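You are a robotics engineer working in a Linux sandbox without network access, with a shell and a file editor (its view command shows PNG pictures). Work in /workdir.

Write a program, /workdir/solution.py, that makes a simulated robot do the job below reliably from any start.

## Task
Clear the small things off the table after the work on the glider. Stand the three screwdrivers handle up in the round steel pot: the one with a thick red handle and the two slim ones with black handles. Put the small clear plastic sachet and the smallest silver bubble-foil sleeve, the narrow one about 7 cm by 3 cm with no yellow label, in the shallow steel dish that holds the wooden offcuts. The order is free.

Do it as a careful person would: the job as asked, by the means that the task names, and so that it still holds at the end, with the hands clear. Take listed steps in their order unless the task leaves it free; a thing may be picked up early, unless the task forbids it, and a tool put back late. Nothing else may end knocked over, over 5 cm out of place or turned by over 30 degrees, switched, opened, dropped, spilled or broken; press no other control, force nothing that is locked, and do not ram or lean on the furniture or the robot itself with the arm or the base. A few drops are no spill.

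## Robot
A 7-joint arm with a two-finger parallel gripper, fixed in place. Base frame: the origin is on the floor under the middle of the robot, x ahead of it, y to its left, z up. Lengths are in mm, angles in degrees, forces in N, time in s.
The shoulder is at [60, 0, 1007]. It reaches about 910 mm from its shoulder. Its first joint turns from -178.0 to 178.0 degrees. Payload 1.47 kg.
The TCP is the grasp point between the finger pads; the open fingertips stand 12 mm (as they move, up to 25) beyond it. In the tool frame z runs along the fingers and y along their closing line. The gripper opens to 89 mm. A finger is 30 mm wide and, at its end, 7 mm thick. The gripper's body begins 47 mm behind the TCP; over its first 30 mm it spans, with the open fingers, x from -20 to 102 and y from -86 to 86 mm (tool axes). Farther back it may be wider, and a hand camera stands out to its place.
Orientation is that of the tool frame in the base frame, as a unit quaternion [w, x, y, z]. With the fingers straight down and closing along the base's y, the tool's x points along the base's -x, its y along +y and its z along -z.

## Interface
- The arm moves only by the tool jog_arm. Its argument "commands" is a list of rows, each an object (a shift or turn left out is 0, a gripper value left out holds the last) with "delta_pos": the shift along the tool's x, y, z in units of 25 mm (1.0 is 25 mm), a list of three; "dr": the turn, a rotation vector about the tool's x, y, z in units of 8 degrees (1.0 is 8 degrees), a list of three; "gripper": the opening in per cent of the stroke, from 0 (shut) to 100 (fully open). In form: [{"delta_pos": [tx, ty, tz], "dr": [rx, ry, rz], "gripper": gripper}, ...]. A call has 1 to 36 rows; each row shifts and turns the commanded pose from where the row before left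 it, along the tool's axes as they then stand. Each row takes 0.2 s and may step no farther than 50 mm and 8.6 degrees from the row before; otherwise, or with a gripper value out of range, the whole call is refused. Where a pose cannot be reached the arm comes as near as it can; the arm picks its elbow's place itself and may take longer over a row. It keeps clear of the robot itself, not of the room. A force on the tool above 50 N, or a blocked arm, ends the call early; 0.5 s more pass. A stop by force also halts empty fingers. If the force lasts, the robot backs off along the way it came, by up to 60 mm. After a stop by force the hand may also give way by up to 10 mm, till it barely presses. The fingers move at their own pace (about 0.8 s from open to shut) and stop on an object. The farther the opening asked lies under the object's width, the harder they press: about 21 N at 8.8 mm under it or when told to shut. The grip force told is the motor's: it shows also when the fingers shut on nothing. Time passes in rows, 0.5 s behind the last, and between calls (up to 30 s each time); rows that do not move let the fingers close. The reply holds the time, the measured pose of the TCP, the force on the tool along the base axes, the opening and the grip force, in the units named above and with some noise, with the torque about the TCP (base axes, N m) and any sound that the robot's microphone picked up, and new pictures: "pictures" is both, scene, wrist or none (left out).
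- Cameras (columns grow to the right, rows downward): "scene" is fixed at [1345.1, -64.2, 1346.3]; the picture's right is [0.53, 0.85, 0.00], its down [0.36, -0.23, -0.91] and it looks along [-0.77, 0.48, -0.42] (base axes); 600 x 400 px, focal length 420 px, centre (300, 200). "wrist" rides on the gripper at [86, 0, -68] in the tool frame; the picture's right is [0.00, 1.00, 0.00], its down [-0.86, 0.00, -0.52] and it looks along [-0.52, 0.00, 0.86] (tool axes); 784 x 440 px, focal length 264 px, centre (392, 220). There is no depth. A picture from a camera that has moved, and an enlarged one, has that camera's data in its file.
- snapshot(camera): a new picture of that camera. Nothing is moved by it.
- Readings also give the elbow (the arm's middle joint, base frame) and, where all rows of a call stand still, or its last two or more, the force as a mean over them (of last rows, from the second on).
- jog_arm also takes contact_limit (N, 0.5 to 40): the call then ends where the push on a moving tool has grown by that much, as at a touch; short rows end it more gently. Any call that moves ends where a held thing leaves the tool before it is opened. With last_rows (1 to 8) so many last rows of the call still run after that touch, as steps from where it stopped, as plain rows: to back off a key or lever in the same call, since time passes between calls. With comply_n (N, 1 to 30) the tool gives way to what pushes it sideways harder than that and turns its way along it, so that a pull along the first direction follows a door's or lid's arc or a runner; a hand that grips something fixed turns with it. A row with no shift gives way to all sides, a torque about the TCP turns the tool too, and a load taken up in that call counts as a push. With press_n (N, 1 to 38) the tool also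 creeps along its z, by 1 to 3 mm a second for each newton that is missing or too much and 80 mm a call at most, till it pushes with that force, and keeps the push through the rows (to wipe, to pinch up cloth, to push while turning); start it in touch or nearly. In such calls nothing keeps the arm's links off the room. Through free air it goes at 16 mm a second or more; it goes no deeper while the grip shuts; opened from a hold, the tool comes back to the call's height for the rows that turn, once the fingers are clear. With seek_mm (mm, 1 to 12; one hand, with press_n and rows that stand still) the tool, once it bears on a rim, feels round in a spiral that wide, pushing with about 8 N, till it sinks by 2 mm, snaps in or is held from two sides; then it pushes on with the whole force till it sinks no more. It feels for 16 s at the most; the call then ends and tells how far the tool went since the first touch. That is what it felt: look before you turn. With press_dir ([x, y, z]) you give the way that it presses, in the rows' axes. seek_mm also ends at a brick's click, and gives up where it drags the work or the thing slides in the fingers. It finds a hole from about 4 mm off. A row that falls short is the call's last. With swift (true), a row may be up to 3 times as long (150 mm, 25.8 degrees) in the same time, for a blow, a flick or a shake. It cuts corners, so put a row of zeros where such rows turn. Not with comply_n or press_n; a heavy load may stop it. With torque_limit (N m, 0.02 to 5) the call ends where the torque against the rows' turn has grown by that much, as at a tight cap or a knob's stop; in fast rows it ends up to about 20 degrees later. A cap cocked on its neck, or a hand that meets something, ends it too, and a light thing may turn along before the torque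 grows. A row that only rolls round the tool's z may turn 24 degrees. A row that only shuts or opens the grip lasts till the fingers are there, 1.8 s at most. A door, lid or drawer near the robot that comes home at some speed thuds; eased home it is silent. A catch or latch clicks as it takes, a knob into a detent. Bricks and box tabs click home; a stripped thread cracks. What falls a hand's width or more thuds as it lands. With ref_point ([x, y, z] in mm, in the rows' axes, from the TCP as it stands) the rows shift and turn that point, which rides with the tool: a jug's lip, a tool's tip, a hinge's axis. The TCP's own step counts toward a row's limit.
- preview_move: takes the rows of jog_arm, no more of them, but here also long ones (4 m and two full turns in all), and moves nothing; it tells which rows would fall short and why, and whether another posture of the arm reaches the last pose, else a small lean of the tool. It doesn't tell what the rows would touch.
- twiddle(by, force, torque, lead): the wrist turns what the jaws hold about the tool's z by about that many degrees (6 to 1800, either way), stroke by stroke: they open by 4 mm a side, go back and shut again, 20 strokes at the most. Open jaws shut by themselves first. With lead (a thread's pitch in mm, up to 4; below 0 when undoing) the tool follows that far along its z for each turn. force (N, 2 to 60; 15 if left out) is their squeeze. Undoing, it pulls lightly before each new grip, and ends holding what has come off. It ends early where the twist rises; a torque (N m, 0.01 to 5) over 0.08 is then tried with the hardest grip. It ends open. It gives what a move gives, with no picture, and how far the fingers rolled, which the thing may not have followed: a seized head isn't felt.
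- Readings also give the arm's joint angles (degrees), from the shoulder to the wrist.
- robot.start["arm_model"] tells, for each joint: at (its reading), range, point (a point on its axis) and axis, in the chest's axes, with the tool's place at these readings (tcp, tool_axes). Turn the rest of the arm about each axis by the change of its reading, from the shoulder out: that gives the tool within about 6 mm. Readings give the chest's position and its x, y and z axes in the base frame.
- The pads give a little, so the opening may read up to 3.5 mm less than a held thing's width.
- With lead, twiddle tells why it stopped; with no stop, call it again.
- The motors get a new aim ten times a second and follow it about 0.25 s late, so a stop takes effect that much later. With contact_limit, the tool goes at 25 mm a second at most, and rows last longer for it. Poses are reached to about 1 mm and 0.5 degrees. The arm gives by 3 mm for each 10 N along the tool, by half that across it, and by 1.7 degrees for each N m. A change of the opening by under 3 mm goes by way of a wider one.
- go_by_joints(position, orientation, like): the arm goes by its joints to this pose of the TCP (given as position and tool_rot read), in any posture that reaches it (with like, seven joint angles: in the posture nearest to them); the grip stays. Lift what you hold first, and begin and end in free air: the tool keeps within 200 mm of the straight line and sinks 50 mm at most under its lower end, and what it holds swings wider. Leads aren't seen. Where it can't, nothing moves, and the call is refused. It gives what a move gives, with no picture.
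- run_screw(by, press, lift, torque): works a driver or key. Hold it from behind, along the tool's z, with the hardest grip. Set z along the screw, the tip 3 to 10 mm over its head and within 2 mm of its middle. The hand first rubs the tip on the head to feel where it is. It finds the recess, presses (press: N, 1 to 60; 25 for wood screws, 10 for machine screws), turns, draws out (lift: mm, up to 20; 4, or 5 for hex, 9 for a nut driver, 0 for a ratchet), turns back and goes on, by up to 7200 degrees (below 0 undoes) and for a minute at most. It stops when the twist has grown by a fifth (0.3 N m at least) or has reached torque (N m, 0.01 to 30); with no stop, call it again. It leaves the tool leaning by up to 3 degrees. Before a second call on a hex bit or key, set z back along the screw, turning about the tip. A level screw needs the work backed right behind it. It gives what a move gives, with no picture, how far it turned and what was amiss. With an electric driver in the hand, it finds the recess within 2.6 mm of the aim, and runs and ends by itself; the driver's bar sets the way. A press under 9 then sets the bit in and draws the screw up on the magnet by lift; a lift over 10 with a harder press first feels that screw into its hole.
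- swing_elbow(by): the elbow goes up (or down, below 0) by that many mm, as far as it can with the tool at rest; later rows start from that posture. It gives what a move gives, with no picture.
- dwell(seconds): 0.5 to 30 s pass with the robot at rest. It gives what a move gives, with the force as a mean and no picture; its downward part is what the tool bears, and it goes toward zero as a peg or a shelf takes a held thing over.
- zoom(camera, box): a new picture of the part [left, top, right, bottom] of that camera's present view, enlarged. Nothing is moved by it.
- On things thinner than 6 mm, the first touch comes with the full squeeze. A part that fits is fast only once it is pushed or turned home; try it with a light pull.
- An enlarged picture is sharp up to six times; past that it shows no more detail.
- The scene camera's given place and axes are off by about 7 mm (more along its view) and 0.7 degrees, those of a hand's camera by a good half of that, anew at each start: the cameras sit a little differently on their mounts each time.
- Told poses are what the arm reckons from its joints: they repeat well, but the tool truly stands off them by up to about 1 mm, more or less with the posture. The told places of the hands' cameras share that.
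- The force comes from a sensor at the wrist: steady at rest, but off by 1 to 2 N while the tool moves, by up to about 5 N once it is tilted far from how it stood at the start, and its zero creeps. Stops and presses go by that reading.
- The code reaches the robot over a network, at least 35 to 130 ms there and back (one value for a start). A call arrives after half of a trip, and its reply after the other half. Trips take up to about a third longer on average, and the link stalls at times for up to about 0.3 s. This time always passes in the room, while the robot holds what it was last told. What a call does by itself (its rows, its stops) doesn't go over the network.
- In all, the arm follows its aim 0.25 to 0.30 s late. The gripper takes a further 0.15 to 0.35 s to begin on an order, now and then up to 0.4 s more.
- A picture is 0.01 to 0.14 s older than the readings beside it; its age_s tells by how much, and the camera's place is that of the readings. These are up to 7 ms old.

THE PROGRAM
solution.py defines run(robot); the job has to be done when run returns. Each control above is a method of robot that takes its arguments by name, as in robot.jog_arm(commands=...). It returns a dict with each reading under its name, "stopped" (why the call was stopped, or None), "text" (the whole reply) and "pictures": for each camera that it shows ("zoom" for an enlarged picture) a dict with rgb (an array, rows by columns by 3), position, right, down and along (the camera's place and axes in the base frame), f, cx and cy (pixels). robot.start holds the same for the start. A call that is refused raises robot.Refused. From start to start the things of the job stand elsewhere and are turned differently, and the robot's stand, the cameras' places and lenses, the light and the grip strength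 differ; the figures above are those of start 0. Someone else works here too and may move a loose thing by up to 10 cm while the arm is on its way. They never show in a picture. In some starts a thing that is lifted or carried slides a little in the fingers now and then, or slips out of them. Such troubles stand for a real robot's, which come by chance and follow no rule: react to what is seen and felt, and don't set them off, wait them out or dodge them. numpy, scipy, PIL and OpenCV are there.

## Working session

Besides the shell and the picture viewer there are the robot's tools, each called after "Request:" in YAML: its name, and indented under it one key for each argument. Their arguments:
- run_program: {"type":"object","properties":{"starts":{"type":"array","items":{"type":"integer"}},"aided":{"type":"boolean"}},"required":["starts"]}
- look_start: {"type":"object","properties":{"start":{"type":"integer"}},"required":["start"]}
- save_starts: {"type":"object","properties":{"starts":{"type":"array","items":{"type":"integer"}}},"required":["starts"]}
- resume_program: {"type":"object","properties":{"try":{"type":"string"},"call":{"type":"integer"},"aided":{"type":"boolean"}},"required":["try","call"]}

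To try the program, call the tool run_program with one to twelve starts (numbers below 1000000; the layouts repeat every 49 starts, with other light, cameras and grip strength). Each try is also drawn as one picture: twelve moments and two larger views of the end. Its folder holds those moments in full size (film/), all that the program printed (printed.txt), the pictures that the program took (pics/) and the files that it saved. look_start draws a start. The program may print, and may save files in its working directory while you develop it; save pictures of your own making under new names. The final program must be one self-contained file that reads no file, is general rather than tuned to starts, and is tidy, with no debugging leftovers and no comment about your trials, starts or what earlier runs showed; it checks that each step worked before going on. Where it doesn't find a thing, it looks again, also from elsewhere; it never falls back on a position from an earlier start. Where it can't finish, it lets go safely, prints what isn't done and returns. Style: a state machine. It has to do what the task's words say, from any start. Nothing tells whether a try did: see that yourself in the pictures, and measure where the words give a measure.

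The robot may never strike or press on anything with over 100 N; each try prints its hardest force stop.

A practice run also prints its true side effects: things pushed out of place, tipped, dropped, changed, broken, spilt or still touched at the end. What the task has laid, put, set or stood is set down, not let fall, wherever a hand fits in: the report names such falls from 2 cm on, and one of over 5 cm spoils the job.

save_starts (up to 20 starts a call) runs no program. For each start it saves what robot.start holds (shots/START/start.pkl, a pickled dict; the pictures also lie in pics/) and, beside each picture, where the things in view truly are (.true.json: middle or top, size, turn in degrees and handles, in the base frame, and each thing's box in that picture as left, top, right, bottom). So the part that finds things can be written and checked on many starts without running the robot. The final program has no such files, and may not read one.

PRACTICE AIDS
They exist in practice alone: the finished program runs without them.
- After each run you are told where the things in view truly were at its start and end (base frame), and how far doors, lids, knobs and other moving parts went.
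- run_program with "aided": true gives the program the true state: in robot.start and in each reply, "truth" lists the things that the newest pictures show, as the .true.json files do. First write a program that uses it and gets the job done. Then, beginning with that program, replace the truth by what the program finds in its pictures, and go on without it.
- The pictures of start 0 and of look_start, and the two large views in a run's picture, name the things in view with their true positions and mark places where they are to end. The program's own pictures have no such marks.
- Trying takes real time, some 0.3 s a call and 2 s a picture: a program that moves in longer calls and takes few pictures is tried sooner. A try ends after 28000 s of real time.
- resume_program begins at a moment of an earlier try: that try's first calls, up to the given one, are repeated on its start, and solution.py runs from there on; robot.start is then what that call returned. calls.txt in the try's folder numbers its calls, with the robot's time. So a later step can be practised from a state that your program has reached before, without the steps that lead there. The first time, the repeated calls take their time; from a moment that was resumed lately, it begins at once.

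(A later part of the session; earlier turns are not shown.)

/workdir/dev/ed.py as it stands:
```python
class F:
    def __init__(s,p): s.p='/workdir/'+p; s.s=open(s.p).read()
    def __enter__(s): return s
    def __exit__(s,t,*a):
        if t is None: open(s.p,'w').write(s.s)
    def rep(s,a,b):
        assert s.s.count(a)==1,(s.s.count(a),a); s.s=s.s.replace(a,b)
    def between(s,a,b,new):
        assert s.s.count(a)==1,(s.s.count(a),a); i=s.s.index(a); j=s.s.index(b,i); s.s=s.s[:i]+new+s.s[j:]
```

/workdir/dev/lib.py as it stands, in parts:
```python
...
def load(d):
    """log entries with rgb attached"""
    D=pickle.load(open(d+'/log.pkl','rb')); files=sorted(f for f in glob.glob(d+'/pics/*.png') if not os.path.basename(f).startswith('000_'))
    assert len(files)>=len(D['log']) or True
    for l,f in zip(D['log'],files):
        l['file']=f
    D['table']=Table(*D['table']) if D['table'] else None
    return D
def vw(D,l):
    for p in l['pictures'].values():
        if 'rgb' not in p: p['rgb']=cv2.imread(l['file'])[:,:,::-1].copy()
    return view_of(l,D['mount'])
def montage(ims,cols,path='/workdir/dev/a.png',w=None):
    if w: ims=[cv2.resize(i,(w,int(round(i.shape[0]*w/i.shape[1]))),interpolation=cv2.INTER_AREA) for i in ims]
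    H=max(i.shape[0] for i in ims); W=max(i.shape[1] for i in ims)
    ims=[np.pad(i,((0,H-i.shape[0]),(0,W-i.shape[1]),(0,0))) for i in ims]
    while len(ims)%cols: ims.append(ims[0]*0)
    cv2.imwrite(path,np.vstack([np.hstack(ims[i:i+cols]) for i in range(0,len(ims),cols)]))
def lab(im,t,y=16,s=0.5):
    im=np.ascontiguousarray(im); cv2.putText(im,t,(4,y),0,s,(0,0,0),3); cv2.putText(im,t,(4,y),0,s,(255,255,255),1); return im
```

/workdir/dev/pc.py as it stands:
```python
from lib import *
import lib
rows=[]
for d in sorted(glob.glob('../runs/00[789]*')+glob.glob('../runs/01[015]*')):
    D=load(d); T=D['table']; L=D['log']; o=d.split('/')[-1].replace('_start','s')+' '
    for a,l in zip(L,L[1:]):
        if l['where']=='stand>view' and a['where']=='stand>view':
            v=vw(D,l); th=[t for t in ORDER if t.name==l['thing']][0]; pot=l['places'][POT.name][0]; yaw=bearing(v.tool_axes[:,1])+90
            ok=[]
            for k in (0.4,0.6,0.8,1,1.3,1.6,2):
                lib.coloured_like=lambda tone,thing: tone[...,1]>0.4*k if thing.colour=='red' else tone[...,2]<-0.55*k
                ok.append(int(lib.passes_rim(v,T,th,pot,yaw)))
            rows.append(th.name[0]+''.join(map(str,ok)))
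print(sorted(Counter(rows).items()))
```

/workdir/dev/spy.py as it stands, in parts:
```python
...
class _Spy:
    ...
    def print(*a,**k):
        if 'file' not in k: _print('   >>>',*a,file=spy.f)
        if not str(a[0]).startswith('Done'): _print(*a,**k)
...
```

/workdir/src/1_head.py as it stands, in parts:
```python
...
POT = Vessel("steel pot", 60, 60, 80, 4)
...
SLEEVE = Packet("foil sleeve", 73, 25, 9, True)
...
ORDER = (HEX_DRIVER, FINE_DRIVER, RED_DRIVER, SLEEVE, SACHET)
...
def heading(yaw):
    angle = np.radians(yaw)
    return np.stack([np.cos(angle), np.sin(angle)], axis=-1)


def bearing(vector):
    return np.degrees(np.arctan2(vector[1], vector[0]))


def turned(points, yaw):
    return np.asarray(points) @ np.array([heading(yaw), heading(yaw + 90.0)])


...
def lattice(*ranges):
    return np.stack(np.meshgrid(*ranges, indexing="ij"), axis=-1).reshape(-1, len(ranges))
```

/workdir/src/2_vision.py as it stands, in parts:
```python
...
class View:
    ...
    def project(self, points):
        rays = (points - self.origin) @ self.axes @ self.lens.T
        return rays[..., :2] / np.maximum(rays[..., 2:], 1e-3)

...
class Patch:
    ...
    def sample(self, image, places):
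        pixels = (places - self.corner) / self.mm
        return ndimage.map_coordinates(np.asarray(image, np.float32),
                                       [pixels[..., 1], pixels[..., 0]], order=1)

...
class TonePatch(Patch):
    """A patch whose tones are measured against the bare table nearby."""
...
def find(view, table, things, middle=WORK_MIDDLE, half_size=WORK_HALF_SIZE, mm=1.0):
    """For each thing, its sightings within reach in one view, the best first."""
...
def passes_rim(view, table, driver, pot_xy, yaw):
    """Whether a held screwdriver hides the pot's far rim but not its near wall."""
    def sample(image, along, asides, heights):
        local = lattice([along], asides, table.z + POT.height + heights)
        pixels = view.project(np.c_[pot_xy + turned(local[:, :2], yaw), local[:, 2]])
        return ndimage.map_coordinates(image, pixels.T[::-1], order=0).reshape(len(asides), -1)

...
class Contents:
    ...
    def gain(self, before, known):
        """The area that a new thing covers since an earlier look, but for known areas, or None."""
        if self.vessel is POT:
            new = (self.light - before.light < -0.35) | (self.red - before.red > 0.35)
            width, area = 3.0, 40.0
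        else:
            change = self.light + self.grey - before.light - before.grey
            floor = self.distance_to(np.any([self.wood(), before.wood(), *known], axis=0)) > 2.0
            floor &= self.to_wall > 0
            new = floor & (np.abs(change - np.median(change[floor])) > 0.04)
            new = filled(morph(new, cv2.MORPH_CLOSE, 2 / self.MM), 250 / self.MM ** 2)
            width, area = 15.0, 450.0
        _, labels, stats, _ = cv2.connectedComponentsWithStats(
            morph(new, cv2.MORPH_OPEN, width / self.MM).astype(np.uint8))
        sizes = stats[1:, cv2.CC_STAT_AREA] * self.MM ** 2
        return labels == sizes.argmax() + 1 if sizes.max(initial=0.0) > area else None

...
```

```bash
cd /workdir/dev; sed -i 's/00\[789\]/009/' pc.py; python3 pc.py; cd ..; cat > /tmp/e.py <<'EOF'
import sys; sys.path.insert(0,'dev')
from ed import F
with F('src/2_vision.py') as f:
    f.rep('new = (self.light - before.light < -0.35) |','new = (np.abs(self.light - before.light) > 0.3) |')
EOF
python3 /tmp/e.py; cd dev; cat > sl.py <<'EOF'
import glob,re
for d in sorted(glob.glob('/workdir/runs/00[789]*')+glob.glob('/workdir/runs/01[015]*')):
    t0=None
    for l in open(d+'/trace.txt'):
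        w=l.split()
        if len(w)>3 and w[1].startswith('t') and w[1][1:].isdigit():
            t=int(w[1][1:]); p=[float(x) for x in re.search(r'\[(.*?)\]',l).group(1).split()]; last=(t,p,w[2])
            if w[2]=='grasp>grip': t0,p0,o=t,p,re.search(r' o (\S+)',l).group(1)
        if '>>>' in l and ('left the tool' in l or 'slipped' in l):
            t,p,wh=last
            print(d.split('/')[-1],'o',o,wh,'dt',t-t0,'dxy %.0f dz %.0f tilt %.0f'%(((p[0]-p0[0])**2+(p[1]-p0[1])**2)**.5,p[2]-p0[2],p[4]-p0[4]))
EOF
python3 sl.py
```

```text
[('a1111110', 5), ('a1111111', 45), ('r0000000', 5), ('r1000000', 1), ('r1111110', 14), ('r1111111', 24), ('s0000000', 4), ('s1111110', 2), ('s1111111', 41)]
008_start2 o 8.3 turn>set_down>travel dt 5 dxy 212 dz 25 tilt 0
009_start9 o 8.8 grasp>shift>move dt 2 dxy 0 dz 29 tilt -0
009_start9 o 8.8 stand>travel dt 7 dxy 206 dz 179 tilt -85
009_start9 o 17.8 turn>set_down>travel dt 6 dxy 3 dz 25 tilt -0
011_start14 o 8.9 stand>travel dt 5 dxy 62 dz 185 tilt -12
011_start16 o 8.9 grasp>shift>move dt 2 dxy 0 dz 30 tilt 0
011_start16 o 24.4 lay>travel dt 5 dxy 157 dz 34 tilt 0
011_start27 o 18.1 grasp>shift>move dt 1 dxy 0 dz 30 tilt 0
015_start33 o 18.0 stand>travel dt 7 dxy 255 dz 210 tilt -70
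015_start35 o 24.6 lay>travel dt 8 dxy 161 dz 35 tilt -0
015_start51 o 8.8 stand>travel dt 6 dxy 146 dz 155 tilt -73
015_start51 o 8.8 stand>travel dt 4 dxy 55 dz 86 tilt -34
015_start60 o 17.9 stand>travel dt 4 dxy 3 dz 248 tilt -0
015_start60 o 17.9 stand>travel dt 6 dxy 218 dz 265 tilt -47
015_start61 o 8.8 grasp>shift>move dt 2 dxy 1 dz 29 tilt 0
015_start61 o 18.0 grasp>shift>move dt 2 dxy 1 dz 30 tilt 0
015_start61 o 18.0 grasp>shift>move dt 2 dxy 1 dz 30 tilt 0
015_start61 o 18.0 stand>travel dt 5 dxy 21 dz 264 tilt -13
015_start67 o 8.9 stand>travel dt 5 dxy 53 dz 89 tilt -34
015_start67 o 8.9 stand>travel dt 4 dxy 29 dz 75 tilt -25
015_start67 o 8.9 stand>travel dt 7 dxy 93 dz 184 tilt -90
```

```bash
cd /workdir/dev; cat > pc.py <<'EOF'
from lib import *
ims=[]
for d in sorted(glob.glob('../runs/009*')+glob.glob('../runs/01[015]*')):
    D=load(d); T=D['table']; L=D['log']
    for a,l in zip(L,L[1:]):
        if l['where']=='stand>view' and a['where']=='stand>view':
            v=vw(D,l); th=[t for t in ORDER if t.name==l['thing']][0]; pot=l['places'][POT.name][0]; yaw=bearing(v.tool_axes[:,1])+90
            if not passes_rim(v,T,th,pot,yaw):
                im=v.rgb[:,:,::-1].copy()
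                aside = (v.tcp[:2] - pot) @ heading(yaw + 90.0) + np.array([-3,3.])
                for al,h in((-30,np.array([-3,4])),(30,np.array([-6,-1]))):
                    loc=lattice([al],aside,T.z+80+h)
                    for p in v.project(np.c_[pot+turned(loc[:,:2],yaw),loc[:,2]]): cv2.circle(im,(int(p[0]),int(p[1])),1,(0,255,0))
                ims.append(lab(im[:330,280:500],d.split('start')[-1]+' '+str(l['n'])))
print(len(ims)); montage(ims,5)
EOF
python3 pc.py
```

```text
10
```

View /workdir/dev/a.png

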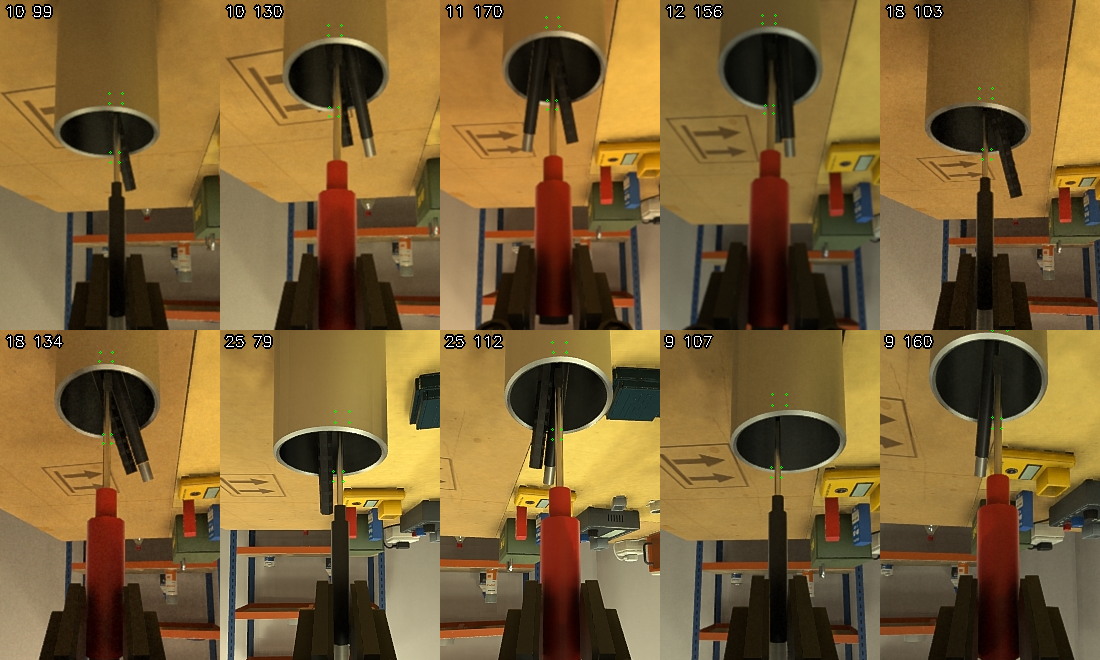

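```bash
cd /workdir/dev; python3 - <<'EOF'
from lib import *
D=load('../runs/015_start35'); ims=[]
for l in D['log']:
    if 'close' in l['where'] and l['thing']==SLEEVE.name:
        print(l['n'],l['where'],[{k:v for k,v in t.items() if k!='box'} for t in l['truth'] if 'propeller sleeve' in t['name']])
        ims.append(cv2.imread(l['file'])[:,120:660])
montage(ims[1:],3)
EOF
```

```text
126 locate>seek>inspect>close_view [{'name': 'padded propeller sleeve', 'centre': [295.0, 525.0, 804.0], 'size': [73.0, 32.0, 9.0], 'yaw': 37.0, 'tilt': 0, 'foot_top_z': [800.0, 809.0]}]
130 locate>seek>inspect>close_view [{'name': 'padded propeller sleeve', 'centre': [295.0, 525.0, 804.0], 'size': [73.0, 32.0, 9.0], 'yaw': 37.0, 'tilt': 0, 'foot_top_z': [800.0, 809.0]}]
152 locate>seek>inspect>close_view [{'name': 'padded propeller sleeve', 'centre': [311.0, 444.0, 804.0], 'size': [73.0, 32.0, 9.0], 'yaw': 100.0, 'tilt': 178, 'foot_top_z': [799.0, 809.0]}]
176 verify>seek>inspect>close_view [{'name': 'padded propeller sleeve', 'centre': [391.0, 346.0, 808.0], 'size': [73.0, 32.0, 9.0], 'yaw': 156.0, 'tilt': 178, 'foot_top_z': [803.0, 813.0]}]
```

View /workdir/dev/a.png

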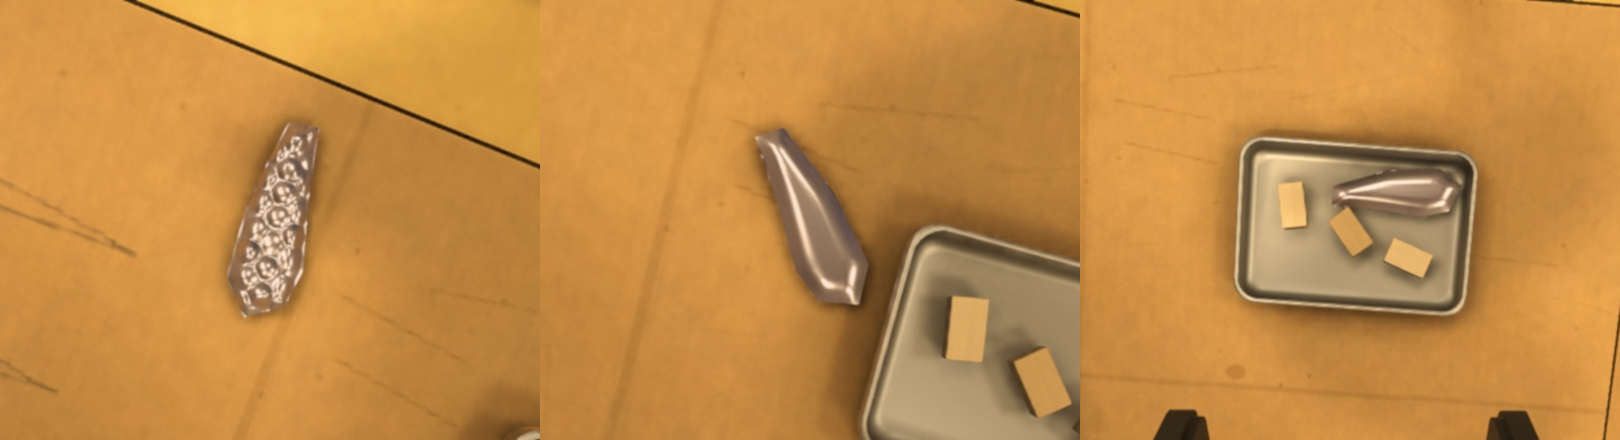

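```bash
cd /workdir/dev; python3 - <<'EOF'
from lib import *
o=[]
for d in sorted(glob.glob('../runs/009*')+glob.glob('../runs/01[015]*')):
    D=load(d); T=D['table']
    for l in D['log']:
        if 'close' in l['where'] and l['thing']==SLEEVE.name and 'locate' in l['where']:
            t=[t for t in l['truth'] if 'propeller sleeve' in t['name']]
            if not t: continue
            c=np.array(t[0]['centre']); v=vw(D,l)
            if abs(v.project(c)[0]-392)>30: continue
            p=TonePatch(v,T,4.,c[:2],82.,.5)
            for s in find(v,T,[SLEEVE],c[:2],82.,.5)[SLEEVE][:1]:
                core=s.xy+turned(lattice(np.arange(-8.,9),np.arange(-6.,7)),s.yaw); li=p.sample(p.light,core).reshape(17,13)
                al,ac=s.outline.T; sg=np.sign(al.max()+al.min())
                o.append((round(float(np.abs(np.diff(li,axis=0)).mean()),3),t[0]['tilt'],round(s.score,2),round(float(abs(al.max()+al.min())),1),round(float(sg*(al[ac.argmin()]+al[ac.argmax()])/2))))
o=np.array(sorted(o)); np.set_printoptions(precision=3); print(o[:5],o.min(0),np.median(o,0),o.max(0),len(o))
EOF
```

```text
[[  0.012 178.      0.97    4.1   -13.   ]
 [  0.092   0.      0.91    4.3   -18.   ]
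 [  0.109   0.      0.83    4.7    -9.   ]
 [  0.11    0.      0.86    4.1    -9.   ]
 [  0.116   0.      0.94    5.4    -8.   ]] [  0.012   0.      0.83    3.4   -18.   ] [  0.146   0.      0.88    4.35  -16.   ] [  0.192 178.      0.97    5.7    -7.   ] 40
```

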